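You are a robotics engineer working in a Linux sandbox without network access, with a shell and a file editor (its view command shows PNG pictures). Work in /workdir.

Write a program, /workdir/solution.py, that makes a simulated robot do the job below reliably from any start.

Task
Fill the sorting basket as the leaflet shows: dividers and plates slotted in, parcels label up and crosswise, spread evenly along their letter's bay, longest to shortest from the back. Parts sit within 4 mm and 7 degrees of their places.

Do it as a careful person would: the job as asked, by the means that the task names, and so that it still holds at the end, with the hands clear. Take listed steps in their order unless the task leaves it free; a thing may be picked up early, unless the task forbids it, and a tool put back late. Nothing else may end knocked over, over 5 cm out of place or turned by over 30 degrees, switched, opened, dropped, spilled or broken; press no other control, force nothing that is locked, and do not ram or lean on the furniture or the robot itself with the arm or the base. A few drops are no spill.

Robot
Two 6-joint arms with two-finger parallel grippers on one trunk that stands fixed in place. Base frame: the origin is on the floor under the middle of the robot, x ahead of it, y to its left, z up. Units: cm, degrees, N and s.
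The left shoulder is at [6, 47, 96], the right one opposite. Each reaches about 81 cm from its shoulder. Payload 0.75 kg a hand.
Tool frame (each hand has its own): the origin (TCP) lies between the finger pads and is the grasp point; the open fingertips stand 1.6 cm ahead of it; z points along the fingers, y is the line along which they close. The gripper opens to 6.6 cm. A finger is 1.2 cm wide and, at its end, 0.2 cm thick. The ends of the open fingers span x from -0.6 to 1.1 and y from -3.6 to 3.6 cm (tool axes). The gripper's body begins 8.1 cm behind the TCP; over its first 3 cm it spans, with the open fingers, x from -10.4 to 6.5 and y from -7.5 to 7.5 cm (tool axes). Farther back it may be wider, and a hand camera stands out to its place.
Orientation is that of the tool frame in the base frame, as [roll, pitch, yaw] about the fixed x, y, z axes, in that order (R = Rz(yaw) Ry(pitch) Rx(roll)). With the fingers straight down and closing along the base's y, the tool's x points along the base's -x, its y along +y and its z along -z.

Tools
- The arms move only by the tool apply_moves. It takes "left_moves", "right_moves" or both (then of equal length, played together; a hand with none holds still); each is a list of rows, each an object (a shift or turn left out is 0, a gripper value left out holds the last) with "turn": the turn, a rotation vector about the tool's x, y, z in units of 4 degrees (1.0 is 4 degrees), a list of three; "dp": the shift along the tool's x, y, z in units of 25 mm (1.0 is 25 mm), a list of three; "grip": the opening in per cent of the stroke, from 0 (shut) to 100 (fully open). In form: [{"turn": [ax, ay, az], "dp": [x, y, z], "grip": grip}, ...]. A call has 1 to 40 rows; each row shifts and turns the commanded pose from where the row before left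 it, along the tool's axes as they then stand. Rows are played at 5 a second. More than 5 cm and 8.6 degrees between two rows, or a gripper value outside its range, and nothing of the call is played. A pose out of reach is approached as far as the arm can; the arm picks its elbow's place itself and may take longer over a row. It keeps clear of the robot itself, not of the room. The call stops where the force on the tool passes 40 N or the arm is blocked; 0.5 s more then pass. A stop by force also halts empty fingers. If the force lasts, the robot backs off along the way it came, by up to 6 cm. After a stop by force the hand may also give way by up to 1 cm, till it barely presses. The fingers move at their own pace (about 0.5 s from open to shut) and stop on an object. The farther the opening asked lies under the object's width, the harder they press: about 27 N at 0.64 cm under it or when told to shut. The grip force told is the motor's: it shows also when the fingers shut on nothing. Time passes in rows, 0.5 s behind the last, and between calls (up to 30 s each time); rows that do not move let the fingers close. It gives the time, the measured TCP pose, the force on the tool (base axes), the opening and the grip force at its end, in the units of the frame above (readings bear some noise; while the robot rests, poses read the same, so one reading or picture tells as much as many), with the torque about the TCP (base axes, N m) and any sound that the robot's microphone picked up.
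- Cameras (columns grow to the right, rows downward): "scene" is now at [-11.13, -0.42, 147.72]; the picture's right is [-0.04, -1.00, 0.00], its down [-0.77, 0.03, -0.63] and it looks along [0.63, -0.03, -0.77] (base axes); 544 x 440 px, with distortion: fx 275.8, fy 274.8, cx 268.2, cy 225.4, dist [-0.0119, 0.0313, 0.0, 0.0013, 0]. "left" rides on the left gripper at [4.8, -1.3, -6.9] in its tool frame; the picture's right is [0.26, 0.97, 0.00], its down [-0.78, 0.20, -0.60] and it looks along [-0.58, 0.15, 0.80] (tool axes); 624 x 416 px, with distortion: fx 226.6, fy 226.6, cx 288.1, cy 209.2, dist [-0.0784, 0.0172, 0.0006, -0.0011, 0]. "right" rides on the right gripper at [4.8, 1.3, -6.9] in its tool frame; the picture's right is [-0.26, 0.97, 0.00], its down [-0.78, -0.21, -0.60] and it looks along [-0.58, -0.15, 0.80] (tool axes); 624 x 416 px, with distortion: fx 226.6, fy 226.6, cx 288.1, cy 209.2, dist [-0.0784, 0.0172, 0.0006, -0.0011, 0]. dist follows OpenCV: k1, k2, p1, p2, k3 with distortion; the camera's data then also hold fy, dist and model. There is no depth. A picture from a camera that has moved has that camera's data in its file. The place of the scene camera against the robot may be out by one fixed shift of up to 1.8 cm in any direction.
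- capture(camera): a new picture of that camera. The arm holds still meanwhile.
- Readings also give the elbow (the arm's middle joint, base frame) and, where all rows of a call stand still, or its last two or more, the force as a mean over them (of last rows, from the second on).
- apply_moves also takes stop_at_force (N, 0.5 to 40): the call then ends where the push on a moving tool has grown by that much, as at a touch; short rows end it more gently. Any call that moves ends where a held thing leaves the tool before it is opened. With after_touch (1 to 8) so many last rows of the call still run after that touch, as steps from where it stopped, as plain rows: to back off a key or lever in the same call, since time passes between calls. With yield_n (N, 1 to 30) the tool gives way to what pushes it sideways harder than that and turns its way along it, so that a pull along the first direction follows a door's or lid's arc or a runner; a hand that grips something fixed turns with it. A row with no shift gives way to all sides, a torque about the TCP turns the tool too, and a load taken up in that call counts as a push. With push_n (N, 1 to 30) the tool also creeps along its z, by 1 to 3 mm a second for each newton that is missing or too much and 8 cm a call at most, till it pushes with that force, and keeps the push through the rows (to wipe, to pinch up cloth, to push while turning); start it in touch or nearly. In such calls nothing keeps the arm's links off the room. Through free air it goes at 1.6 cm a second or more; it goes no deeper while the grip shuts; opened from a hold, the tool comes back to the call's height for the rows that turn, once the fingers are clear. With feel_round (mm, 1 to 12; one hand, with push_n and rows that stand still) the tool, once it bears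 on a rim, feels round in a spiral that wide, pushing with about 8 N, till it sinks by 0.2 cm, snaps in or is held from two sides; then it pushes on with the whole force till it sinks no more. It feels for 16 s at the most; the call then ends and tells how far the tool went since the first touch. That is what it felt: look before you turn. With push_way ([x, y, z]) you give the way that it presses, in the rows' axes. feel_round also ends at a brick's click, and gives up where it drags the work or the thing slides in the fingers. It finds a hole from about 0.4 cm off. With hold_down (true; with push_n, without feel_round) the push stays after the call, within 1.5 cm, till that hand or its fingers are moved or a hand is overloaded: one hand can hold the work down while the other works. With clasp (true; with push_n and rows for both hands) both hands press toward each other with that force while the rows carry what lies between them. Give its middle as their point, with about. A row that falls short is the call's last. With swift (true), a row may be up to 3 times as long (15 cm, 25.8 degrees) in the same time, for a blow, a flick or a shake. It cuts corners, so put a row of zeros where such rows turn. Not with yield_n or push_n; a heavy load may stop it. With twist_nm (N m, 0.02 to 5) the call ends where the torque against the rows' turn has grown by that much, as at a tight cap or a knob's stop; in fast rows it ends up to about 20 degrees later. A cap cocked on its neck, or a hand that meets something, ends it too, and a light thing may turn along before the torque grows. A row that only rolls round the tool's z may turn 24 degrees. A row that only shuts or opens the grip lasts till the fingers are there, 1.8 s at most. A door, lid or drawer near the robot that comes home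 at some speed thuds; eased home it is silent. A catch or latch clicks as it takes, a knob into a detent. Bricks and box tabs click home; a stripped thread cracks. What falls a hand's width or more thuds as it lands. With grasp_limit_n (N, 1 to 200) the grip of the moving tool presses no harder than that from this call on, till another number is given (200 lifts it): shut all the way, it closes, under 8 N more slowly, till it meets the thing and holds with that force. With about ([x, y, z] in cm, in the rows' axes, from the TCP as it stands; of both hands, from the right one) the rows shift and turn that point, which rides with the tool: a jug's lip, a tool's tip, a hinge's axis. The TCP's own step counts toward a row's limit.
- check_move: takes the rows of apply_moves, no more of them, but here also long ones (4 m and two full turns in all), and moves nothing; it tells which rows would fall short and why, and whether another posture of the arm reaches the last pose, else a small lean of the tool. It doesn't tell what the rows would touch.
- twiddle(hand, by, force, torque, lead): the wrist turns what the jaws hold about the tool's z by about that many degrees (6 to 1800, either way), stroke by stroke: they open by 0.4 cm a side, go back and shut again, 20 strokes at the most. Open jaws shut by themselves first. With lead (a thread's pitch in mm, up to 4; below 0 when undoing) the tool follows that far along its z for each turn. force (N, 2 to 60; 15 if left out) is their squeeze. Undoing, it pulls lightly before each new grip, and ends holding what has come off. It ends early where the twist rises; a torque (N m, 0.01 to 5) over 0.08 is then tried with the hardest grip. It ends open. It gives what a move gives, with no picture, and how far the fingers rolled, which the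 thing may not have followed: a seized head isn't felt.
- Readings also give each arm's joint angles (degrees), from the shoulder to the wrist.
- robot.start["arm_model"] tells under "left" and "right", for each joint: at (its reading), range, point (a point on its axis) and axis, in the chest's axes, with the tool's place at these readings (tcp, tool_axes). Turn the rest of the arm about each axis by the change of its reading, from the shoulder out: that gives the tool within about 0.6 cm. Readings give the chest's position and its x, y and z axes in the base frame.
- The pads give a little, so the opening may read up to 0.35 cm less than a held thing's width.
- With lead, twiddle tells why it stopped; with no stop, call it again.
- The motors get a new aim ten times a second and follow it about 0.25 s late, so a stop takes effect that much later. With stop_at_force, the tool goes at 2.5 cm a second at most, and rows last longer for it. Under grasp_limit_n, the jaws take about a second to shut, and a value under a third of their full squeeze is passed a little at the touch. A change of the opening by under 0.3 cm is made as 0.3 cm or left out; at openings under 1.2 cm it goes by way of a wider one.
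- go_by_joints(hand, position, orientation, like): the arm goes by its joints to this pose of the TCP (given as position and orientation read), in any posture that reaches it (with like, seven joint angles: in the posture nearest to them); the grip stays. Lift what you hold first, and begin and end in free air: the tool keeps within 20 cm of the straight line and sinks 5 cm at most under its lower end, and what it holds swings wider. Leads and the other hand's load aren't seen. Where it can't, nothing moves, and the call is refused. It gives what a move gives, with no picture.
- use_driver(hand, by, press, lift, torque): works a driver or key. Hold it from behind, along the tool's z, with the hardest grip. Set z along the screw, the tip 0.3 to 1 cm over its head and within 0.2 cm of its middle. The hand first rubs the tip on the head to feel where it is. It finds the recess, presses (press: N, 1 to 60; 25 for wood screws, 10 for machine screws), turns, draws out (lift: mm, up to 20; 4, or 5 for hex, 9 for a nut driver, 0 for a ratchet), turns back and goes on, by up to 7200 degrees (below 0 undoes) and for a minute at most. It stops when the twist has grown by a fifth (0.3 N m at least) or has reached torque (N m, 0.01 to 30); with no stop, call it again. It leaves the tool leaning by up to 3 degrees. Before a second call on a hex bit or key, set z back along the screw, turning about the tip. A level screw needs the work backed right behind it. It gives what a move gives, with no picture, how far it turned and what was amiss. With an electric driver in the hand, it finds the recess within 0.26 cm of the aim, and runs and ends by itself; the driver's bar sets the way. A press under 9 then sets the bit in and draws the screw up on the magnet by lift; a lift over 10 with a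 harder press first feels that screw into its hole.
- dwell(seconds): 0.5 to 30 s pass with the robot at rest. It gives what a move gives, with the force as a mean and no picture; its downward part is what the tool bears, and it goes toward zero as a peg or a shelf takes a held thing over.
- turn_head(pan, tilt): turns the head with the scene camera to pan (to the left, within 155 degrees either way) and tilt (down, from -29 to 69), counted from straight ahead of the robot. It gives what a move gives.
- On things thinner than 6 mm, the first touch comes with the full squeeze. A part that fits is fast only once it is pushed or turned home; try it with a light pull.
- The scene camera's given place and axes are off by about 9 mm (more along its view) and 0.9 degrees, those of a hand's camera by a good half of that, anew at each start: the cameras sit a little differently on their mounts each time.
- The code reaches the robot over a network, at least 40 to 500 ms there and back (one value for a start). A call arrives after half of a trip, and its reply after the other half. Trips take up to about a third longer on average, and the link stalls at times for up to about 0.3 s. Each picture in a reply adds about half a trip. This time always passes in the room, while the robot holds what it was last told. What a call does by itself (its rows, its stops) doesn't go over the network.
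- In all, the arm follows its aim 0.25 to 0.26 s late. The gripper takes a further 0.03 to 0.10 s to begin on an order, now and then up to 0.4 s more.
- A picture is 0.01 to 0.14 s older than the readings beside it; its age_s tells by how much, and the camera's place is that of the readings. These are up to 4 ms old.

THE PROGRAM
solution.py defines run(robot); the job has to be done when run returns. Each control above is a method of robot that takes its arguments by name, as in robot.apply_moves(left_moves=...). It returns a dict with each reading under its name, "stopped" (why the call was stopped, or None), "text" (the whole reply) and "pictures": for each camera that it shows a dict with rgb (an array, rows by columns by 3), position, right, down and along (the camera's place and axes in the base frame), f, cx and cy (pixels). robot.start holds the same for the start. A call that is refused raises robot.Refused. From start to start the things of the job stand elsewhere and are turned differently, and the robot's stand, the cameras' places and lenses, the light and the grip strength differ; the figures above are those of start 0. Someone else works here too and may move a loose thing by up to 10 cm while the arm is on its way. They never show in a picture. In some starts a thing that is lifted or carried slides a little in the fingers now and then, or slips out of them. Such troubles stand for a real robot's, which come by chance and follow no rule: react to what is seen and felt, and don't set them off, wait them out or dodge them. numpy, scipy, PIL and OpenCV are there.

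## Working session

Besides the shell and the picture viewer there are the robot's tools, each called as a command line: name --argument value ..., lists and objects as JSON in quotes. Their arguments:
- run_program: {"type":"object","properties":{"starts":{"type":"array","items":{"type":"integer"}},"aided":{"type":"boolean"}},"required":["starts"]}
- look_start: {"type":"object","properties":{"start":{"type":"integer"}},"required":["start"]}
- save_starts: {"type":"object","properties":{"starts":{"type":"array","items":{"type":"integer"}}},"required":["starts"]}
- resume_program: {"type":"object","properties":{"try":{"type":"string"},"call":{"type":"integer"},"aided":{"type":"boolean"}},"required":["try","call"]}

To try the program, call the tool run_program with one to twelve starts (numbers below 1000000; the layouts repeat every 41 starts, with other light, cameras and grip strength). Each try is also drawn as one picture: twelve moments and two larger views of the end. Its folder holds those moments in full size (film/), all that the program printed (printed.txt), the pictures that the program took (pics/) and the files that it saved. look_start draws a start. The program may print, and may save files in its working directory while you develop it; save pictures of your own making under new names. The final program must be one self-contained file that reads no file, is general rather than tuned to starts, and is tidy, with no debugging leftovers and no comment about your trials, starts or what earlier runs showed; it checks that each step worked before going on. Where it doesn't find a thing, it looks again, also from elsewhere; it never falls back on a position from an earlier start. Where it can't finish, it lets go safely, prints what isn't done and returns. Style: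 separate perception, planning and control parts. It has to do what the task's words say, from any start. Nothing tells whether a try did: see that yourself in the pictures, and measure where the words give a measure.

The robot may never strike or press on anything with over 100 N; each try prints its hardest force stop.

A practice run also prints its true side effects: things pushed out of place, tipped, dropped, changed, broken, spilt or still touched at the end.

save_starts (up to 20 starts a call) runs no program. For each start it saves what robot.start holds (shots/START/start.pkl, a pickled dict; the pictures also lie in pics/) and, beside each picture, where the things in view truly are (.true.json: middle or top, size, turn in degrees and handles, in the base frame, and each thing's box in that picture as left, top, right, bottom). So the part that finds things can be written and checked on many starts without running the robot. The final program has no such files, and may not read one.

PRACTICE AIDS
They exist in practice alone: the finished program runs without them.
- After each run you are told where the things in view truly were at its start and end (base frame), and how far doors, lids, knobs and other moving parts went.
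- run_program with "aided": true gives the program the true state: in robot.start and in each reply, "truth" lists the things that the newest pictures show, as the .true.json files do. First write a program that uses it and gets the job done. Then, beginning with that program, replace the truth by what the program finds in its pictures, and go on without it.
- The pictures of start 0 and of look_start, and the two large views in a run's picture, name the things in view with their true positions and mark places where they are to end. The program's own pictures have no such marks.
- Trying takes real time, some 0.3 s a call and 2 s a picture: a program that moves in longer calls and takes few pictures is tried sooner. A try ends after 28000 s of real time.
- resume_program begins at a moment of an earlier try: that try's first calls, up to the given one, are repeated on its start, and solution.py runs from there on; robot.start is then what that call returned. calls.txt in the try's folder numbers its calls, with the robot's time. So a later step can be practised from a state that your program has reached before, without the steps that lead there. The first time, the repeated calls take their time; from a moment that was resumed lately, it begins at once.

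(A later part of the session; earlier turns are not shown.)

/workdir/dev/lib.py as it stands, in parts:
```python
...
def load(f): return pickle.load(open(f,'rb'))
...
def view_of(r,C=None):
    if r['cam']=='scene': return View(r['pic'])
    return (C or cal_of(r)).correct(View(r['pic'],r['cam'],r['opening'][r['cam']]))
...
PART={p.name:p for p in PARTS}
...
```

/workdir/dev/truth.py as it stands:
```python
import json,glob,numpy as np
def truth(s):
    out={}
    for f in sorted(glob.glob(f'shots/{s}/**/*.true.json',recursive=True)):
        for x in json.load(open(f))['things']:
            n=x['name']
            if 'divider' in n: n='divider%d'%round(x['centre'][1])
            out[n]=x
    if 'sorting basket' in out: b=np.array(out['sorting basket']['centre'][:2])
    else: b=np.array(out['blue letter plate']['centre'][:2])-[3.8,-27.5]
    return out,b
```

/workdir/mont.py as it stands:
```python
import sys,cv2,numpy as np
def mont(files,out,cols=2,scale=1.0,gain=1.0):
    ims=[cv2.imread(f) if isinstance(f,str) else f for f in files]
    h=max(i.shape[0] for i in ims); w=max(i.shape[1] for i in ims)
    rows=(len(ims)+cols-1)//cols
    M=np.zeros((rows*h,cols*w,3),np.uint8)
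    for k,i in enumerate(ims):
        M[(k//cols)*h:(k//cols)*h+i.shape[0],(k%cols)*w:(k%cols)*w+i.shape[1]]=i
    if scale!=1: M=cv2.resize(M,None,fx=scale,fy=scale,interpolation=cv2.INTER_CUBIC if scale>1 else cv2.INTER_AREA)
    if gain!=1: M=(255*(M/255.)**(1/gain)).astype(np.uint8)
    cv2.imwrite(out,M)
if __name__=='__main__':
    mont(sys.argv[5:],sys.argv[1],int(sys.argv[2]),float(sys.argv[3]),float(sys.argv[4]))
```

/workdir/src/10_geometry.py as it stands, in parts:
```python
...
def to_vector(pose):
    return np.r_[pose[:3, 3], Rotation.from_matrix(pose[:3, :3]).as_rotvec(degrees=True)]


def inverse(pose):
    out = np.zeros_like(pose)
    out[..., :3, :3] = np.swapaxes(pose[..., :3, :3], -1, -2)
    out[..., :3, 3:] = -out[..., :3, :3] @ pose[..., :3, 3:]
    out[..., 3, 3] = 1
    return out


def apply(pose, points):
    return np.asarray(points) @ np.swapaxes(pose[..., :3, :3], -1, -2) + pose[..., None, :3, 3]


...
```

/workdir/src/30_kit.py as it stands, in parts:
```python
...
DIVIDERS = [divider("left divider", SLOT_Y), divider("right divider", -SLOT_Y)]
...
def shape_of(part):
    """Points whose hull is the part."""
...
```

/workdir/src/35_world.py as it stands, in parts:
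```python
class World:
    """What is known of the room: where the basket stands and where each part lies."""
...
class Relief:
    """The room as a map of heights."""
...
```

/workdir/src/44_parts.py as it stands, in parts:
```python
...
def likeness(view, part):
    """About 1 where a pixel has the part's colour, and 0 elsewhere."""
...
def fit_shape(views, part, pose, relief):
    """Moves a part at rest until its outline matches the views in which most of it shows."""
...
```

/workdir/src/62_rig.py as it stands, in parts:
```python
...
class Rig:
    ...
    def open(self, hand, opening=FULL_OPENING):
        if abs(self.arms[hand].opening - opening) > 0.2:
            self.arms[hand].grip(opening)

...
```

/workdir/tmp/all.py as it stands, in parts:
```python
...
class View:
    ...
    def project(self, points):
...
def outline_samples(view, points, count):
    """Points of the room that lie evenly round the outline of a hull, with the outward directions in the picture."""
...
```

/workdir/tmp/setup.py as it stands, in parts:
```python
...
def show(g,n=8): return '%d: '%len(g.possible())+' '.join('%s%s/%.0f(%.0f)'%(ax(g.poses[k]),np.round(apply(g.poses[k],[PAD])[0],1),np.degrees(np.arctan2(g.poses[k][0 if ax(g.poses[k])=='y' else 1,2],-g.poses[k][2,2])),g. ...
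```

run_program --starts '[0,12,7,20]' --aided true

```text
start 0: the program ran to its end; ended at 3212 s after 1920 calls; force stops 0; side effects: none; picture: runs/016_start0/film.png
truly, at the start (base frame, cm): basket divider middle [55.0, -35.0, 79.7], turned -90.0 degrees; basket divider middle [55.0, -40.2, 79.7], turned -90.0 degrees; blue letter plate middle [60.0, -26.5, 78.5], turned -90.0 degrees; green letter plate middle [69.0, -26.5, 78.5], turned -90.0 degrees; yellow letter plate middle [64.5, -26.5, 78.5], turned -90.0 degrees; thick parcel middle [62.4, 43.0, 77.8], turned 108.0 degrees; flat parcel middle [50.5, -27.0, 76.7], turned -98.0 degrees; roll parcel middle [41.5, 27.5, 77.0], turned -78.0 degrees; tiny parcel middle [66.4, 29.2, 76.7], turned -94.0 degrees; long parcel middle [41.5, 38.5, 77.3], turned -95.0 degrees; short parcel middle [59.2, 27.8, 77.1], turned -86.0 degrees; slim parcel middle [52.4, 36.7, 76.8], turned -155.0 degrees; wide parcel middle [41.5, -27.0, 77.1], turned -83.0 degrees; square parcel middle [50.3, 28.5, 77.4], turned -94.0 degrees; stubby parcel middle [70.7, 39.5, 77.2], turned 0.0 degrees; sorting basket middle [56.2, 1.0, 82.2], turned -90.0 degrees
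truly, at the end (base frame, cm): basket divider middle [56.1, 7.2, 80.1], turned -89.0 degrees; basket divider middle [56.4, -4.0, 80.1], turned -89.0 degrees; blue letter plate middle [70.9, 13.1, 89.9], turned -89.0 degrees; green letter plate middle [71.1, 1.9, 89.9], turned -89.0 degrees; yellow letter plate middle [71.4, -9.3, 89.9], turned -89.0 degrees; thick parcel middle [65.2, 13.5, 78.2], turned -91.0 degrees; flat parcel middle [58.3, 13.6, 77.1], turned -91.0 degrees; roll parcel middle [52.4, 13.6, 77.4], turned -91.0 degrees; tiny parcel middle [47.3, 14.1, 77.1], turned -94.0 degrees; long parcel middle [64.0, 1.8, 77.7], turned -88.0 degrees; short parcel middle [56.5, 1.7, 77.5], turned -90.0 degrees; slim parcel middle [48.7, 1.5, 77.2], turned -89.0 degrees; wide parcel middle [64.9, -9.9, 77.5], turned -85.0 degrees; square parcel middle [57.0, -10.3, 77.8], turned -88.0 degrees; stubby parcel middle [48.8, -10.7, 77.6], turned -88.0 degrees
truly, parts that move: right drawer of the table slides from 0 (shut) to 310 (open) mm: 0 at the start, 0 to 0 on the way, 0 at the end; left drawer of the table slides from 0 (shut) to 310 (open) mm: 0 at the start, 0 to 0 on the way, 0 at the end
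the left divider is not to be found
trouble: the fingers missed the thick parcel
trouble: the fingers missed the thick parcel
trouble: the fingers missed the thick parcel
trouble: the fingers missed the thick parcel
trouble: the fingers missed the thick parcel
trouble: the fingers missed the thick parcel
trouble: the fingers missed the thick parcel
trouble: the fingers missed the thick parcel
trouble: the fingers missed the thick parcel
trouble: the fingers missed the thick parcel
trouble: the fingers missed the thick parcel
trouble: the fingers missed the thick parcel
trouble: the fingers missed the thick parcel
trouble: the fingers missed the thick parcel
trouble: the fingers missed the tiny parcel
trouble: the fingers missed the tiny parcel
trouble: the fingers missed the tiny parcel
trouble: the fingers missed the tiny parcel
trouble: something is in the way of the left arm
trouble: something is in the way of the left arm
trouble: something is in the way of the left arm
trouble: something is in the way of the left arm
trouble: something is in the way of the left arm
trouble: something is in the way of the left arm
trouble: something is in the way of the left arm
trouble: something is in the way of the left arm
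trouble: something is in the way of the left arm
no way to bring the long parcel to its place
trouble: the basket has moved
Not in place: long parcel.

start 12: the program ran to its end; ended at 1533 s after 669 calls; force stops 0; side effects: none; picture: runs/016_start12/film.png
truly, at the start (base frame, cm): basket divider middle [40.0, -45.0, 79.7], turned -90.0 degrees; basket divider middle [40.0, -50.2, 79.7], turned -90.0 degrees; blue letter plate middle [45.0, -36.5, 78.5], turned -90.0 degrees; green letter plate middle [54.0, -36.5, 78.5], turned -90.0 degrees; yellow letter plate middle [49.5, -36.5, 78.5], turned -90.0 degrees; thick parcel middle [44.0, 28.5, 77.8], turned -84.0 degrees; flat parcel middle [35.5, -37.0, 76.7], turned -98.0 degrees; roll parcel middle [34.3, 24.7, 77.0], turned -177.0 degrees; tiny parcel middle [53.0, 17.0, 76.7], turned -100.0 degrees; long parcel middle [26.5, 28.5, 77.3], turned -95.0 degrees; short parcel middle [44.2, 17.8, 77.1], turned -86.0 degrees; slim parcel middle [35.0, 31.2, 76.8], turned 53.0 degrees; wide parcel middle [26.5, -37.0, 77.1], turned -83.0 degrees; square parcel middle [35.3, 18.5, 77.4], turned -94.0 degrees; stubby parcel middle [55.4, 25.9, 77.2], turned -164.0 degrees; sorting basket middle [41.2, -9.0, 82.2], turned -90.0 degrees
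truly, at the end (base frame, cm): basket divider middle [41.2, -3.4, 80.1], turned -90.0 degrees; basket divider middle [41.2, -14.6, 80.1], turned -90.0 degrees; blue letter plate middle [56.3, 2.1, 89.8], turned -90.0 degrees; green letter plate middle [56.2, -9.1, 89.8], turned -90.0 degrees; yellow letter plate middle [56.2, -20.2, 89.8], turned -90.0 degrees; thick parcel middle [49.7, 2.0, 78.2], turned -87.0 degrees; flat parcel middle [42.7, 1.9, 77.1], turned -89.0 degrees; roll parcel middle [36.8, 2.1, 77.4], turned -90.0 degrees; tiny parcel middle [31.6, 2.2, 77.1], turned -94.0 degrees; long parcel middle [48.7, -9.0, 77.7], turned -91.0 degrees; short parcel middle [40.9, -9.1, 77.5], turned -90.0 degrees; slim parcel middle [33.4, -9.1, 77.2], turned -90.0 degrees; wide parcel middle [49.2, -20.2, 77.5], turned -90.0 degrees; square parcel middle [41.0, -20.4, 77.8], turned -89.0 degrees; stubby parcel middle [55.4, 25.9, 77.2], turned -164.0 degrees
trouble: the fingers missed the long parcel
trouble: the fingers missed the long parcel
no way to bring the stubby parcel to its place
no way to bring the stubby parcel to its place
no way to bring the stubby parcel to its place
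Not in place: stubby parcel.

start 7: the program ran to its end; ended at 1310 s after 671 calls; force stops 0; side effects: none; picture: runs/016_start7/film.png
truly, at the start (base frame, cm): basket divider middle [55.0, -45.0, 79.7], turned -90.0 degrees; basket divider middle [55.0, -50.2, 79.7], turned -90.0 degrees; blue letter plate middle [60.0, -36.5, 78.5], turned -90.0 degrees; green letter plate middle [69.0, -36.5, 78.5], turned -90.0 degrees; yellow letter plate middle [64.5, -36.5, 78.5], turned -90.0 degrees; thick parcel middle [59.0, 28.5, 77.8], turned -84.0 degrees; flat parcel middle [50.5, -37.0, 76.7], turned -98.0 degrees; roll parcel middle [41.5, 17.5, 77.0], turned -78.0 degrees; tiny parcel middle [68.0, 17.0, 76.7], turned -100.0 degrees; long parcel middle [41.5, 28.5, 77.3], turned -95.0 degrees; short parcel middle [59.2, 17.8, 77.1], turned -86.0 degrees; slim parcel middle [50.7, 32.0, 76.8], turned -33.0 degrees; wide parcel middle [41.5, -37.0, 77.1], turned -83.0 degrees; square parcel middle [50.3, 18.5, 77.4], turned -94.0 degrees; sorting basket middle [56.2, -9.0, 82.2], turned -90.0 degrees; parcel kit board middle [55.0, -9.0, 76.9], turned -90.0 degrees
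truly, at the end (base frame, cm): basket divider middle [56.0, -2.6, 80.1], turned -87.0 degrees; basket divider middle [56.7, -13.8, 80.1], turned -87.0 degrees; blue letter plate middle [70.6, 3.8, 89.8], turned -87.0 degrees; green letter plate middle [71.2, -7.4, 89.8], turned -87.0 degrees; yellow letter plate middle [71.8, -18.6, 89.8], turned -87.0 degrees; thick parcel middle [63.3, 3.1, 78.2], turned -80.0 degrees; flat parcel middle [57.0, 3.0, 77.1], turned -87.0 degrees; roll parcel middle [51.3, 2.8, 77.4], turned -87.0 degrees; tiny parcel middle [46.2, 2.6, 77.1], turned -87.0 degrees; long parcel middle [63.9, -7.9, 77.7], turned -86.0 degrees; short parcel middle [56.1, -8.2, 77.5], turned -88.0 degrees; slim parcel middle [48.3, -8.7, 77.2], turned -86.0 degrees; wide parcel middle [64.5, -18.9, 77.5], turned -85.0 degrees; square parcel middle [56.5, -19.4, 77.8], turned -86.0 degrees; stubby parcel middle [48.8, -19.7, 77.6], turned -88.0 degrees
truly, parts that move: right drawer of the table slides from 0 (shut) to 310 (open) mm: 0 at the start, 0 to 0 on the way, 0 at the end; left drawer of the table slides from 0 (shut) to 310 (open) mm: 0 at the start, 0 to 0 on the way, 0 at the end
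trouble: the fingers missed the thick parcel
trouble: the fingers missed the thick parcel
trouble: the fingers missed the thick parcel
trouble: the fingers missed the thick parcel
no way to bring the thick parcel to its place
no way to bring the thick parcel to its place
no way to bring the thick parcel to its place
trouble: something is in the way of the right arm
trouble: something is in the way of the right arm
trouble: something is in the way of the right arm
Not in place: thick parcel.

start 20: the program ran to its end; ended at 1574 s after 906 calls; force stops 0; side effects: none; picture: runs/016_start20/film.png
truly, at the start (base frame, cm): basket divider middle [40.0, -50.0, 79.7], turned -90.0 degrees; basket divider middle [40.0, -55.2, 79.7], turned -90.0 degrees; blue letter plate middle [45.0, -41.5, 78.5], turned -90.0 degrees; green letter plate middle [54.0, -41.5, 78.5], turned -90.0 degrees; yellow letter plate middle [49.5, -41.5, 78.5], turned -90.0 degrees; thick parcel middle [44.0, 23.5, 77.8], turned -84.0 degrees; flat parcel middle [35.5, -42.0, 76.7], turned -98.0 degrees; roll parcel middle [26.5, 12.5, 77.0], turned -78.0 degrees; tiny parcel middle [53.0, 12.0, 76.7], turned -100.0 degrees; long parcel middle [26.5, 23.5, 77.3], turned -95.0 degrees; short parcel middle [44.2, 12.8, 77.1], turned -86.0 degrees; slim parcel middle [35.5, 19.8, 76.8], turned 3.0 degrees; wide parcel middle [26.5, -42.0, 77.1], turned -83.0 degrees; square parcel middle [35.3, 13.5, 77.4], turned -94.0 degrees; sorting basket middle [41.2, -14.0, 82.2], turned -90.0 degrees; parcel kit board middle [40.0, -14.0, 76.9], turned -90.0 degrees
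truly, at the end (base frame, cm): basket divider middle [41.3, -8.4, 80.1], turned -90.0 degrees; basket divider middle [41.1, -19.6, 80.1], turned -90.0 degrees; blue letter plate middle [56.3, -2.8, 89.8], turned -90.0 degrees; green letter plate middle [56.2, -14.0, 89.8], turned -90.0 degrees; yellow letter plate middle [56.3, -25.2, 89.8], turned -90.0 degrees; thick parcel middle [49.3, -2.6, 78.2], turned -89.0 degrees; flat parcel middle [42.7, -2.7, 77.1], turned -90.0 degrees; roll parcel middle [37.0, -2.7, 77.4], turned -90.0 degrees; tiny parcel middle [31.7, -2.6, 77.1], turned -90.0 degrees; long parcel middle [48.8, -13.9, 77.7], turned -90.0 degrees; short parcel middle [41.2, -13.9, 77.5], turned -90.0 degrees; slim parcel middle [33.3, -14.1, 77.2], turned -89.0 degrees; wide parcel middle [49.2, -25.1, 77.5], turned -88.0 degrees; square parcel middle [40.9, -25.2, 77.8], turned -90.0 degrees; stubby parcel middle [33.2, -24.9, 77.6], turned -91.0 degrees; sorting basket middle [41.2, -14.0, 82.2], turned -90.0 degrees
trouble: the plate B does not go in
trouble: no free route for the right arm
The basket is filled as the leaflet shows.
```

```bash
cd /workdir
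cut -c1-170 runs/016_start20/log.txt | sed -e 's/(est tilt [0-9]*)//' | head -190
```

```text
home [ 40.73 -14.25] -0.6706770275464718 t=96 real 74 call 34 v14
survey t=133 real 201 call 57 v25 missing []
left divider t=133 real 201 call 57 v25
 pick right axis y pad [0.  0.  1.9] lean 0 tip 0 at [ 39.01 -50.2   79.72]
  v25 confirm moved 0.22 0 truth-est [ 0.07  0.19 -0.02] yaw -0 tilt 0 
 put right axis y pad [-0.08  0.    1.87] lean 0 tip 0 at [40.79 -8.68 80.1 ]
  v26 grip unseen truth-est [0.24 0.01 0.11] yaw 0 tilt 0 
  v27 grip unseen truth-est [ 0.2  -0.08  0.04] yaw 0 tilt 1 
  seated [-0.18  0.09 -0.08  0.27 -0.02  0.13]
  v28 RESULT left divider +0 [0. 0. 0. 0.] truth-est [ 0.03  0.02 -0.  ] yaw -0 tilt 0 
right divider t=199 real 258 call 79 v29
 pick right axis y pad [0.  0.  1.9] lean 0 tip 0 at [ 39.26 -55.51  79.69]
  v29 confirm moved 0.09 1 truth-est [-0.23  0.16  0.01] yaw -1 tilt 0 
 put right axis y pad [-0.08  0.    1.8 ] lean 0 tip 0 at [ 40.64 -19.81  80.1 ]
  v30 grip unseen truth-est [-0.18  0.01  0.08] yaw 0 tilt 1 
  v31 grip unseen truth-est [-0.19 -0.05  0.1 ] yaw -0 tilt 0 
  seated [-0.07 -0.02 -0.09  0.02 -0.1  -0.05]
  v32 RESULT right divider +0 [0. 0. 0. 0.] truth-est [-0.22 -0.02 -0.  ] yaw -0 tilt 0 
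plate A t=233 real 297 call 102 v33
 pick right axis y pad [0.  0.  1.3] lean 50 tip 0 at [ 44.29 -41.83  78.56]
  v33 confirm moved 0.11 1 truth-est [-0.04 -0.06 -0.06] yaw -0 tilt 0 
 put right axis y pad [0.08 0.   1.33] lean 50 tip 0 at [55.9  -3.25 89.8 ]
  v34 grip moved 0.18 1 truth-est [ 0.03 -0.29 -0.02] yaw -0 tilt 0 
    basket unseen [ 0.02 -0.  ] 0.03
  v35 grip moved 0.04 0 truth-est [ 0.03 -0.35  0.08] yaw -0 tilt 0 
    basket unseen [ 0.02 -0.  ] 0.03
  seated [-0.23 -0.1  -0.01 -0.26  0.78  0.01]
    basket unseen [ 0.02 -0.  ] 0.03
  v37 RESULT plate A +1 [-0.  0.  0.  0.] truth-est [ 0.01 -0.09  0.  ] yaw 0 tilt 0 
plate B t=274 real 344 call 129 v38
 pick right axis y pad [0.  0.  1.3] lean 20 tip 0 at [ 53.33 -41.92  78.55]
  v38 confirm moved 0.06 0 truth-est [-0.09  0.07 -0.05] yaw -0 tilt 0 
 put right axis y pad [-0.05  0.    1.19] lean 20 tip 0 at [ 55.72 -14.4   89.8 ]
  v39 grip unseen truth-est [-0.08 -0.    0.05] yaw -0 tilt 0 
  v40 grip unseen truth-est [-0.12 -0.01 -0.04] yaw 0 tilt 0 
  peck failed [-0.11  0.28  1.46  0.83  0.92 -0.41]
  peck failed [-0.14  0.22  1.43  0.66  1.02 -0.54]
  peck failed [-0.12  0.38  1.41  1.03  1.11 -0.39]
  peck failed [-0.1   0.26  1.43  0.84  1.03 -0.21]
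  peck failed [-0.1   0.16  1.46  0.84  1.12 -0.42]
  peck failed [-0.27  0.01  1.46  0.93  1.02 -0.05]
  peck failed [-0.02  0.33  1.37  0.94  1.12 -0.55]
  peck failed [-0.04  0.29  1.38  0.94  1.12 -0.45]
  peck failed [-0.01 -0.04  1.44  0.45  0.85 -0.06]
  peck failed [ 0.01  0.22  1.4   0.84  1.03 -0.32]
  peck failed [-0.09  0.31  1.39  0.84  1.13 -0.21]
  peck failed [ 0.03  0.06  1.44  0.75  1.03 -0.48]
  peck failed [-0.03  0.07  1.38  0.84  1.12 -0.42]
  peck failed [-0.01 -0.11  1.41  0.46  0.95 -0.07]
  EXC Trouble('the plate B does not go in')
  TROUBLE t=361 real 467 call 200 v41 NoneType: None

  RELOCATE t=365 real 473 call 202 v41
 put right axis y pad [-0.05  0.    1.19] lean 20 tip 0 at [ 55.79 -14.4   89.8 ]
  v43 grip unseen truth-est [-0.06 -0.02  0.09] yaw -0 tilt 1 
  v44 grip unseen truth-est [-0.08 -0.01  0.11] yaw -0 tilt 1 
  seated [ 0.06  0.06 -0.01  0.33  0.36 -0.07]
  v45 RESULT plate B +0 [0. 0. 0. 0.] truth-est [ 0.07 -0.11  0.  ] yaw -0 tilt 0 
plate C t=396 real 515 call 223 v46
 pick right axis y pad [0.  0.  1.3] lean 0 tip 0 at [ 48.73 -41.89  78.55]
  v46 confirm moved 0.07 0 truth-est [-0.03 -0.02 -0.05] yaw -1 tilt 0 
 put right axis y pad [0.03 0.   1.18] lean 0 tip 0 at [ 55.64 -25.49  89.8 ]
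  v47 grip moved 0.03 0 truth-est [-0.04 -0.02  0.09] yaw -0 tilt 0 
  v48 grip moved 0.03 0 truth-est [-0.11 -0.09  0.12] yaw 0 tilt 1 
  peck failed [ 0.05  0.23  1.32  1.16  0.32 -0.16]
  peck failed [-0.04  0.2   1.37  0.84  0.14  0.06]
  seated [ 0.03  0.14 -0.05  0.44  0.06 -0.07]
  v49 RESULT plate C +0 [0. 0. 0. 0.] truth-est [ 0.11 -0.07  0.  ] yaw 0 tilt 0 
thick parcel t=436 real 562 call 254 v50
 pick left axis y pad [1.4 0.  0. ] lean 10 tip 0 at [43.96 23.29 77.79]
  v50 confirm moved 0.13 0 truth-est [-0.05  0.05  0.01] yaw 2 tilt 0 
 put left axis y pad [ 1.45  0.   -0.01] lean 10 tip 25 at [49.52 -3.13 78.2 ]
  v51 grip unseen truth-est [-0.14  0.14 -0.15] yaw 0 tilt 25 
  v52 grip unseen truth-est [-0.09  0.1  -0.  ] yaw 1 tilt 25 
    basket [-0.84  0.35 -1.4 ] [-0.75  0.37] -1.10
  v53 RESULT thick parcel +0 [-0.   -0.01  0.    0.04] truth-est [-0.03  0.04 -0.  ] yaw 2 tilt 0 
flat parcel t=468 real 593 call 271 v54
 pick right axis y pad [-0.7  0.  -0.4] lean 0 tip 0 at [ 34.81 -42.12  76.76]
  v54 confirm moved 0.07 0 truth-est [-0.13  0.01 -0.06] yaw -179 tilt 180 
 pass handover to left at [ 32.98   6.   107.  ]
  v55 grip unseen truth-est [-0.15 -0.08 -0.07] yaw -179 tilt 116 
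  v56 offer moved 0.41 180 truth-est [ 0.11  0.33 -0.06] yaw 0 tilt 116 
 pass handover to left at [ 32.98   6.   107.  ]
  v57 grip unseen truth-est [ 0.24  0.25 -0.01] yaw 0 tilt 116 
  v58 offer moved 0.08 0 truth-est [ 0.16  0.28 -0.02] yaw 0 tilt 116 
 put left axis y pad [-2.2   0.    0.46] lean 10 tip 19 at [42.   -2.77 77.15]
  v59 grip moved 0.31 0 truth-est [ 0.06 -0.2   0.1 ] yaw -0 tilt 19 
    basket unseen [-0.75  0.37] -1.10
  v60 grip moved 0.10 0 truth-est [ 0.06 -0.1   0.03] yaw -0 tilt 18 
    basket [ 0.68 -0.37  0.98] [-0.01  0.07] -0.00
  v61 RESULT flat parcel +0 [-0.34 -0.52 -0.01 -1.23] truth-est [-0.06 -0.08 -0.04] yaw 0 tilt 0 
 pick right axis y pad [0.7 0.  0.4] lean 0 tip 0 at [42.02 -2.68 77.14]
  v62 confirm moved 0.08 0 truth-est [-0.03 -0.01 -0.04] yaw 0 tilt 0 
 put right axis y pad [0.69 0.   0.35] lean 0 tip 7 at [42.52 -3.08 77.15]
  v63 grip moved 0.43 1 truth-est [0.02 0.07 0.09] yaw -0 tilt 6 
    basket [-0.71  0.34 -0.96] [-0.76  0.38] -1.13
 put right axis y pad [0.62 0.05 0.77] lean 0 tip 13 at [42.   -2.76 77.15]
  v64 grip moved 0.05 0 truth-est [0.03 0.16 0.06] yaw -1 tilt 13 
  v65 grip moved 0.03 0 truth-est [-0.    0.05  0.13] yaw -1 tilt 13 
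    basket [ 0.67 -0.23  0.45] [-0.04  0.  ] -0.08
  v66 RESULT flat parcel +0 [-0.3  -0.59  0.    0.16] truth-est [ 0.03  0.03 -0.05] yaw -0 tilt 0 
 pick right axis y pad [0.7 0.  0.4] lean 0 tip 0 at [41.93 -2.79 77.15]
  v67 confirm moved 0.01 0 truth-est [ 0.04  0.02 -0.06] yaw 0 tilt 0 
 put right axis y pad [0.79 0.   0.29] lean 0 tip 13 at [42.52 -3.09 77.15]
  v68 grip moved 0.35 0 truth-est [-0.    0.09  0.12] yaw 0 tilt 13 
  v69 grip moved 0.05 0 truth-est [0.05 0.1  0.11] yaw -1 tilt 13 
    basket [-0.51  0.15  0.1 ] [-0.57  0.16] 0.02
    basket [ 0.55 -0.15 -0.11] [-0.02  0.  ] -0.09
  v70 RESULT flat parcel +0 [-0.17 -0.71  0.    0.37] truth-est [-0.06  0.06 -0.05] yaw -0 tilt 0 
 pick right axis y pad [0.7 0.  0.4] lean 0 tip 0 at [41.83 -2.92 77.15]
  v71 confirm moved 0.05 0 truth-est [-0.02  0.06 -0.06] yaw -0 tilt 0 
 put right axis y pad [0.62 0.   0.43] lean 0 tip 13 at [42.51 -3.1  77.15]
  v72 grip moved 0.17 0 truth-est [0.06 0.11 0.03] yaw -0 tilt 13 
    basket [-0.74  0.34 -1.02] [-0.78  0.36] -1.10
 put right axis y pad [0.69 0.08 0.3 ] lean 0 tip 13 at [41.97 -2.78 77.15]
  v73 grip moved 0.03 0 truth-est [-0.03  0.15  0.1 ] yaw -0 tilt 13 
  v74 grip moved 0.06 0 truth-est [-0.02  0.14  0.08] yaw 0 tilt 13 
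    basket [ 0.62 -0.24  0.59] [-0.04 -0.01] -0.09
  v75 RESULT flat parcel +0 [-0.17 -0.58  0.    0.24] truth-est [ 0.03  0.07 -0.05] yaw -0 tilt 0 
 pick right axis y pad [0.7 0.  0.4] lean 0 tip 0 at [41.94 -2.93 77.15]
  v76 confirm moved 0.04 0 truth-est [ 0.    0.03 -0.06] yaw 0 tilt 0 
 put right axis y pad [0.78 0.   0.26] lean 0 tip 7 at [42.53 -3.08 77.15]
  v77 grip moved 0.08 0 truth-est [0.02 0.1  0.07] yaw -1 tilt 7 
    basket [-0.73  0.32 -0.98] [-0.75  0.36] -1.07
 put right axis y pad [0.76 0.06 0.21] lean 0 tip 13 at [41.99 -2.78 77.15]
  v78 grip moved 0.04 1 truth-est [-0.01  0.13  0.11] yaw -0 tilt 13 
  v79 grip moved 0.05 0 truth-est [0.   0.06 0.02] yaw 0 tilt 13 
    basket [ 0.19 -0.17  0.94] [-0.58  0.18] -0.13
    basket [ 0.56 -0.14  0.07] [-0.02  0.03] -0.07
  v80 RESULT flat parcel +0 [-0.23 -0.53  0.    0.48] truth-est [-0.04 -0.03 -0.05] yaw -0 tilt 0 
 pick right axis y pad [0.7 0.  0.4] lean 0 tip 0 at [42.01 -2.83 77.15]
  v81 confirm moved 0.04 0 truth-est [-0.   -0.02 -0.06] yaw -0 tilt 0 
 put right axis y pad [0.75 0.   0.26] lean 0 tip 7 at [42.49 -3.09 77.15]
  v82 grip moved 0.43 0 truth-est [0.04 0.14 0.06] yaw -0 tilt 7 
    basket [-0.67  0.31 -0.9 ] [-0.73  0.34] -0.99
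 put right axis y pad [ 0.81  0.08 -0.16] lean 0 tip 7 at [42.   -2.8  77.15]
  v83 grip moved 0.09 0 truth-est [-0.02  0.09  0.03] yaw 0 tilt 7 
  v84 grip moved 0.07 0 truth-est [0.04 0.09 0.06] yaw 0 tilt 7 
    basket unseen [-0.73  0.34] -1.08
    basket [ 0.71 -0.3   0.98] [-0.03  0.02] -0.10
  v85 RESULT flat parcel +0 [-0.47 -0.49  0.   -1.13] truth-est [ 0.03  0.04 -0.05] yaw 0 tilt 0 
 pick right axis y pad [0.7 0.  0.4] lean 0 tip 0 at [42.04 -2.61 77.15]
  v86 confirm moved 0.03 0 truth-est [ 0.06  0.02 -0.06] yaw 0 tilt 0 
 put right axis y pad [0.7  0.   0.28] lean 0 tip 7 at [42.5  -3.08 77.15]
  v87 grip moved 0.08 0 truth-est [0.07 0.16 0.13] yaw -1 tilt 7 
    basket [-0.72  0.31 -0.98] [-0.77  0.34] -1.06
 put right axis y pad [0.65 0.07 0.29] lean 0 tip 13 at [41.97 -2.79 77.15]
  v88 grip moved 0.07 0 truth-est [-0.02  0.15  0.12] yaw 0 tilt 13 
  v89 grip moved 0.05 0 truth-est [0.07 0.11 0.04] yaw 0 tilt 13 
    basket [ 0.14 -0.15  0.83] [-0.63  0.19] -0.28
    basket [ 0.6  -0.17  0.2 ] [-0.03  0.01] -0.07
  v90 RESULT flat parcel +0 [-0.3  -0.58  0.    0.85] truth-est [ 0.02  0.02 -0.05] yaw 0 tilt 0 
 pick right axis y pad [0.7 0.  0.4] lean 0 tip 0 at [41.94 -2.78 77.15]
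  v91 confirm moved 0.01 0 truth-est [ 0.02  0.02 -0.06] yaw 0 tilt 0 
 put right axis y pad [0.74 0.   0.38] lean 0 tip 7 at [42.52 -3.09 77.15]
  v92 grip moved 0.15 0 truth-est [0.02 0.06 0.09] yaw -0 tilt 7 
    basket [-0.72  0.35 -1.01] [-0.75  0.37] -1.09
 put right axis y pad [0.66 0.04 0.5 ] lean 0 tip 7 at [42.01 -2.77 77.15]
  v93 grip moved 0.06 0 truth-est [0.   0.14 0.09] yaw 0 tilt 7 
  v94 grip moved 0.09 0 truth-est [0.   0.12 0.03] yaw 0 tilt 7 
    basket [ 0.35 -0.3   1.73] [-0.43  0.05] 0.80
    basket [ 0.4  -0.05 -0.88] [-0.03  0.  ] -0.07
  v95 RESULT flat parcel +0 [-0.11 -0.59  0.01  0.54] truth-est [ 0.02  0.02 -0.06] yaw -0 tilt 0 
tiny parcel t=732 real 852 call 446 v96
 pick left axis y pad [1.4 0.  0.4] lean 10 tip 0 at [52.82 11.69 76.7 ]
  v96 confirm moved 0.06 0 truth-est [ 0.   -0.02 -0.  ] yaw -2 tilt 0 
 put left axis y pad [1.31 0.   0.37] lean 11 tip 0 at [45.99 24.69 76.7 ]
  v97 grip moved 0.29 0 truth-est [-0.19 -0.08  0.15] yaw -2 tilt 0 
  v98 grip moved 0.03 0 truth-est [-0.14 -0.1   0.13] yaw -3 tilt 0 
  v99 RESULT tiny parcel +0 [-27.84  14.16  -0.41  88.91] truth-est [ 0.   -0.1   0.01] yaw -2 tilt 0 
 pick left axis y pad [0.  0.  0.4] lean 0 tip 0 at [45.88 24.7  76.69]
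  v100 confirm moved 0.01 0 truth-est [-0.   -0.11  0.01] yaw -2 tilt 0 
 put left axis y pad [-0.1   0.    0.27] lean 0 tip 13 at [31.36 -2.96 77.1 ]
  v101 grip moved 0.39 0 truth-est [-0.05  0.24  0.25] yaw -2 tilt 13 
 put left axis y pad [-0.31  0.12  0.59] lean 0 tip 13 at [31.37 -2.93 77.1 ]
  v102 grip moved 0.07 0 truth-est [0.02 0.29 0.26] yaw -1 tilt 13 
  v103 grip moved 0.09 0 truth-est [-0.05  0.35  0.29] yaw -1 tilt 13 
  v104 RESULT tiny parcel +0 [-0.26  0.02  0.    1.28] truth-est [-0.04 -0.09 -0.  ] yaw -1 tilt 0 
roll parcel t=804 real 923 call 499 v105
 pick left axis y pad [0.  0.  0.4] lean 0 tip 0 at [26.34 12.46 77.  ]
  v105 confirm moved 0.07 0 truth-est [ 0.04 -0.1   0.  ] yaw 0 tilt 0 
 put left axis y pad [-0.17  0.    0.37] lean 0 tip 0 at [36.56 -2.97 77.4 ]
  v106 grip moved 0.41 0 truth-est [ 0.1  -0.27  0.25] yaw 0 tilt 0 
  v107 grip unseen truth-est [ 0.14 -0.28  0.28] yaw 0 tilt 1 
  v108 RESULT roll parcel +0 [ 0.29 -0.   -0.   -0.08] truth-est [ 0.05 -0.06  0.  ] yaw 0 tilt 0 
 pick right axis y pad [0.  0.  0.4] lean 0 tip 0 at [36.5  -3.24 77.4 ]
  v109 confirm moved 0.11 0 truth-est [-0.    0.04  0.  ] yaw 0 tilt 0 
 put right axis y pad [0.08 0.   0.34] lean 0 tip 0 at [36.56 -3.01 77.4 ]
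  v110 grip moved 0.16 0 truth-est [0.02 0.18 0.25] yaw 1 tilt 1 
  v111 grip moved 0.06 0 truth-est [0.04 0.17 0.17] yaw 0 tilt 0 
```

```bash
cd /workdir && cat > dev/show.sh <<'EOF'
#!/bin/bash
# usage: show.sh run_start from to
sed -e 's/(est tilt [0-9]*)//' -e 's/truth-est/te/' -e 's/  */ /g' -e 's/ parcel//' runs/$1/log.txt | grep -v '^$' | sed -n "$2,$3p" | cut -c1-150
EOF
chmod +x dev/show.sh; dev/show.sh 016_start0 1 16; echo ...; grep -n -B6 -m2 "MISS" runs/016_start0/log.txt | cut -c1-150; echo ...; grep -h "MISS" runs/016_start*/log.txt | sort | uniq -c | sort -rn | head -20; grep -n -B8 -m1 "in the way" runs/016_start0/log.txt | cut -c1-150; echo; grep -n -B8 -m1 "in the way" runs/016_start7/log.txt | cut -c1-150
```

```text
home [57.28 0.44] -0.6561291983641097 t=86 real 66 call 33 v14
survey t=121 real 190 call 56 v25 missing []
 thick te [ 0.27 -0.23 0. ] yaw 1 tilt 0 
slide to [-13.02 -1.85] t=121 real 190 call 56 v25
 basket [-0.01 -0.15 -0.05] [-0.02 -0.15] -0.05
 basket [0.21 0.27 0.96] [-12.65 -1.38] 1.47
left divider t=191 real 249 call 82 v31
 pick right axis y pad [-8. 0. 1.9] lean 20 tip 0 at [ 55.7 -35.43 79.71]
 v31 confirm GONE
 SEARCH left divider [ 55.7 -35.43 79.71] t=203 real 258 call 85 v32
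 SEARCHED False False t=470 real 483 call 208 v93
 EXC Traceback (most recent call last):
 File "solution.py", line 2606, in wrapped
 try: action(*a)
 ~~~~~~^^^^
 File "solution.py", line 2385, in step
...
79- put left axis y pad [0.02 0.   0.25] lean 0 tip 19 at [53.19 11.02 78.2 ]
80-  v123 grip unseen truth-est [ 0.32 -0.06 -0.01] yaw 0 tilt 19 (est tilt 19)
81-  v124 grip unseen truth-est [ 0.34 -0.07  0.09] yaw 0 tilt 20 (est tilt 20)
82-  v125 RESULT thick parcel +0 [ 0.03 -0.4  -0.01 -0.76] truth-est [ 0.21 -0.01  0.01] yaw 2 tilt 0 (est tilt 0)
83- pick left axis y pad [0.  0.  0.4] lean 0 tip 13 at [52.8  11.   78.19]
84-  v126 confirm moved 0.02 0 truth-est [ 0.2  -0.03  0.02] yaw 2 tilt 0 (est tilt 0)
85:  MISS 4.9 5.18
--
88-
89-  RELOCATE t=774 real 806 call 414 v127
90-  SEARCH thick parcel [52.8  11.01 78.18] t=785 real 813 call 418 v129
91-  SEARCHED [ 52.29  11.03  78.18  -0.17  -0.   -94.08] truth-est [ 0.22 -0.03  0.02] yaw 2 tilt 0 (est tilt 0) t=795 real 823 call 424 v132
92- pick left axis y pad [0.7 0.  0. ] lean 0 tip 13 at [52.29 11.03 78.18]
93-  v132 confirm moved 0.11 0 truth-est [ 0.12 -0.09  0.02] yaw 2 tilt 0 (est tilt 0)
94:  MISS 4.9 5.26
...
      7   MISS 4.9 5.26
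      4   MISS 4.9 5.22
      4   MISS 2.9 0.0
      3   MISS 4.9 5.28
      2   MISS 4.9 5.29
      1   MISS 4.9 5.24
      1   MISS 4.9 5.18
      1   MISS 4.5 4.81
      1   MISS 4.5 4.79
402-  v320 RESULT long parcel +0 [-0.26 -0.1   0.03  1.75] truth-est [-0.12 -0.39 -0.03] yaw -1 tilt 0 (est tilt 15)
403-slide to [-7.95  4.09] t=2210 real 2198 call 1186 v321
404-    basket [-0.06 -0.2   0.03] [-13.16  -0.41] -1.47
405-    basket [ 0.06 -0.48 -1.83] [-10.03   1.38] -6.11
406-    basket [ 0.06 -0.51 -2.01] [-9.04  1.92] -5.82
407-    basket [-0.02 -0.43 -1.99] [-9.03  1.93] -5.79
408-    basket [ 0.04 -0.45 -2.01] [-8.99  1.96] -5.80
409-    basket [-0.02 -0.7  -2.81] [-8.88  2.08] -5.90
410:  EXC Trouble('something is in the way of the left arm')

245-review t=1197 real 1284 call 609 v152
246-slide to [0. 0.] t=1197 real 1285 call 609 v152
247-    basket [0.03 0.   0.02] [-12.63   1.63] -1.02
248-    basket [ 0.13 -0.    0.17] [-1.31  1.62] 1.80
249-    basket [ 0.08 -0.03  0.36] [-1.14  1.52] 2.18
250-    basket [ 0.09 -0.01  0.47] [-1.05  1.47] 2.30
251-    basket [-0.06  0.15  0.47] [-0.35  1.07] 2.66
252-    basket [-0.08  0.23  0.48] [-0.13  0.91] 2.93
253:  EXC Trouble('something is in the way of the right arm')
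```

```bash
cd /workdir
cat >> dev/lib.py <<'EOF'
def state(r):
    """view and world as they were at a saved picture"""
    v=view_of(r);w=World(r['home']);w.basket=r['basket'];w.poses={PART[n]:q for n,q in r['poses'].items()};w.stands=r['stands']
    if r['cam']!='scene': v.board_tint=r['tints'].get(r['cam'])
    return v,w
def rec(d,n): return load('/workdir/runs/%s/v%03d.pkl'%(d,n))
def overlay(v,w,gain=1.3,extra=()):
    im=(255*(v.rgb[...,::-1]/255.)**(1/gain)).astype(np.uint8).copy()
    for p,q in list(w.poses.items())+list(extra):
        if (apply(inverse(v.pose),apply(q,shape_of(p)))[:,2]>1).all():
            cv2.polylines(im,[np.round(v.project(outline_samples(v,apply(q,shape_of(p)),120)[0])).astype(np.int32)],True,(0,255,255),1,cv2.LINE_AA)
    return im
def tile(ims,cols,out='/workdir/tmp/m.png',scale=1):
    h=max(i.shape[0] for i in ims);w=max(i.shape[1] for i in ims)
    ims=[np.pad(i,((0,h-i.shape[0]),(0,w-i.shape[1]),(0,0))) for i in ims]+[np.zeros((h,w,3),np.uint8)]*(-len(ims)%cols)
    cv2.imwrite(out,cv2.resize(np.vstack([np.hstack(ims[i:i+cols]) for i in range(0,len(ims),cols)]),None,fx=scale,fy=scale,interpolation=cv2.INTER_AREA))
EOF
cat > tmp/a.py <<'EOF'
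exec(open('/workdir/dev/lib.py').read())
ims=[]
for n in (31,32,33,34):
    r=rec('016_start0',n);v,w=state(r)
    if n==31: P=w.poses[DIVIDERS[0]]
    w.poses[DIVIDERS[0]]=P
    f=fit_shape([v],DIVIDERS[0],P,Relief(w,without=DIVIDERS[0]));print(n,f.score,f.seen,to_vector(inverse(P)@f.pose))
    ims.append(overlay(v,w))
    if n in (31,32): ims.append(np.dstack([(255*likeness(v,DIVIDERS[0])).astype(np.uint8)]*3))
tile(ims,2)
EOF
python3 tmp/a.py; dev/show.sh 016_start0 17 50
```

```text
31 0.7510218610707136 0.10843373493975904 [ 0.03  0.06 -0.   -0.    0.    0.21]
32 0.7767342986416105 0.20987654320987653 [-0.02 -0.23  0.    0.02  0.   -0.47]
33 0.6516214761198681 0.5540540540540541 [-0.07 -0.   -0.   -0.    0.01  0.03]
34 0.6174122727782204 0.2833333333333333 [-0.   -0.03  0.    0.   -0.   -0.16]
 raise NoWay(f"the {part.name} is not to be found")
<run_path>.NoWay: the left divider is not to be found
right divider t=470 real 483 call 208 v93
 pick right axis y pad [0. 0. 1.9] lean 0 tip 0 at [ 55.4 -40.73 79.7 ]
 v93 confirm moved 0.04 0 te [ 0.21 0.02 -0. ] yaw -0 tilt 0 
 put right axis y pad [0.13 0. 1.86] lean 0 tip 0 at [44.63 -6.3 80.1 ]
 v94 grip unseen te [ 0.15 -0.14 -0.09] yaw -0 tilt 0 
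 v95 grip unseen te [ 0.18 -0.09 -0.06] yaw 0 tilt 0 
 seated [ 0.11 -0. 0.06 0.2 0.04 -0.12]
 v96 RESULT right divider +0 [0. 0. 0. 0.] te [ 0.32 -0.16 -0. ] yaw -0 tilt 0 
plate A t=513 real 522 call 234 v97
 pick right axis y pad [1. 0. 0.7] lean 40 tip 0 at [ 60.64 -27.09 78.55]
 v97 confirm moved 0.03 1 te [ 0.14 -0.03 -0.05] yaw 0 tilt 0 
 pass handover to left at [ 37. 6. 101.]
 v98 grip moved 0.15 0 te [ 0.05 -0.11 -0.06] yaw 0 tilt 0 
 v99 offer unseen te [ 0.05 -0.11 -0.06] yaw 0 tilt 0 
 put left axis y pad [-1.08 0. 1.74] lean 59 tip 0 at [59.5 10.67 89.8 ]
 v100 grip moved 0.04 0 te [ 0.21 -0.27 0.09] yaw -0 tilt 1 
 basket unseen [-12.67 -1.13] 1.40
 v101 grip moved 0.04 0 te [ 0.17 -0.22 0.06] yaw -1 tilt 1 
 peck failed [ 0.16 0.12 1.45 -0.14 -1.14 0.21]
 peck failed [ 0.16 0.05 1.44 0.12 -1.24 0.06]
 seated [-0.15 0.09 0.02 -0.91 0.08 0.5 ]
 v102 RESULT plate A +0 [0. 0. 0. 0.] te [ 0.21 -0.05 0. ] yaw -1 tilt 0 
plate B t=577 real 593 call 277 v103
 pick right axis x pad [-0. 0. 1.5] lean 30 tip 0 at [ 69.63 -27.17 78.55]
 v103 confirm moved 0.03 0 te [ 0.12 -0.06 -0.05] yaw -0 tilt 0 
 put right axis x pad [0. 0.08 1.61] lean 30 tip 0 at [ 59.83 -11.67 89.8 ]
 v104 grip moved 0.10 1 te [0.09 0.03 0.14] yaw 0 tilt 2 
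 v105 grip moved 0.03 0 te [0.16 0.08 0.15] yaw 0 tilt 2 
 seated [-0.01 0.35 -0.06 0.91 0.43 0.04]
 v106 RESULT plate B +0 [11.17 0. 0. 0. ] te [ 0.13 -0.1 0. ] yaw 0 tilt 0 
 pick right axis x pad [-0. 0. 1.5] lean 60 tip 0 at [ 59.91 -11.7 89.8 ]
 v107 confirm moved 0.02 0 te [ 0.14 -0.11 0. ] yaw 0 tilt 0 
```

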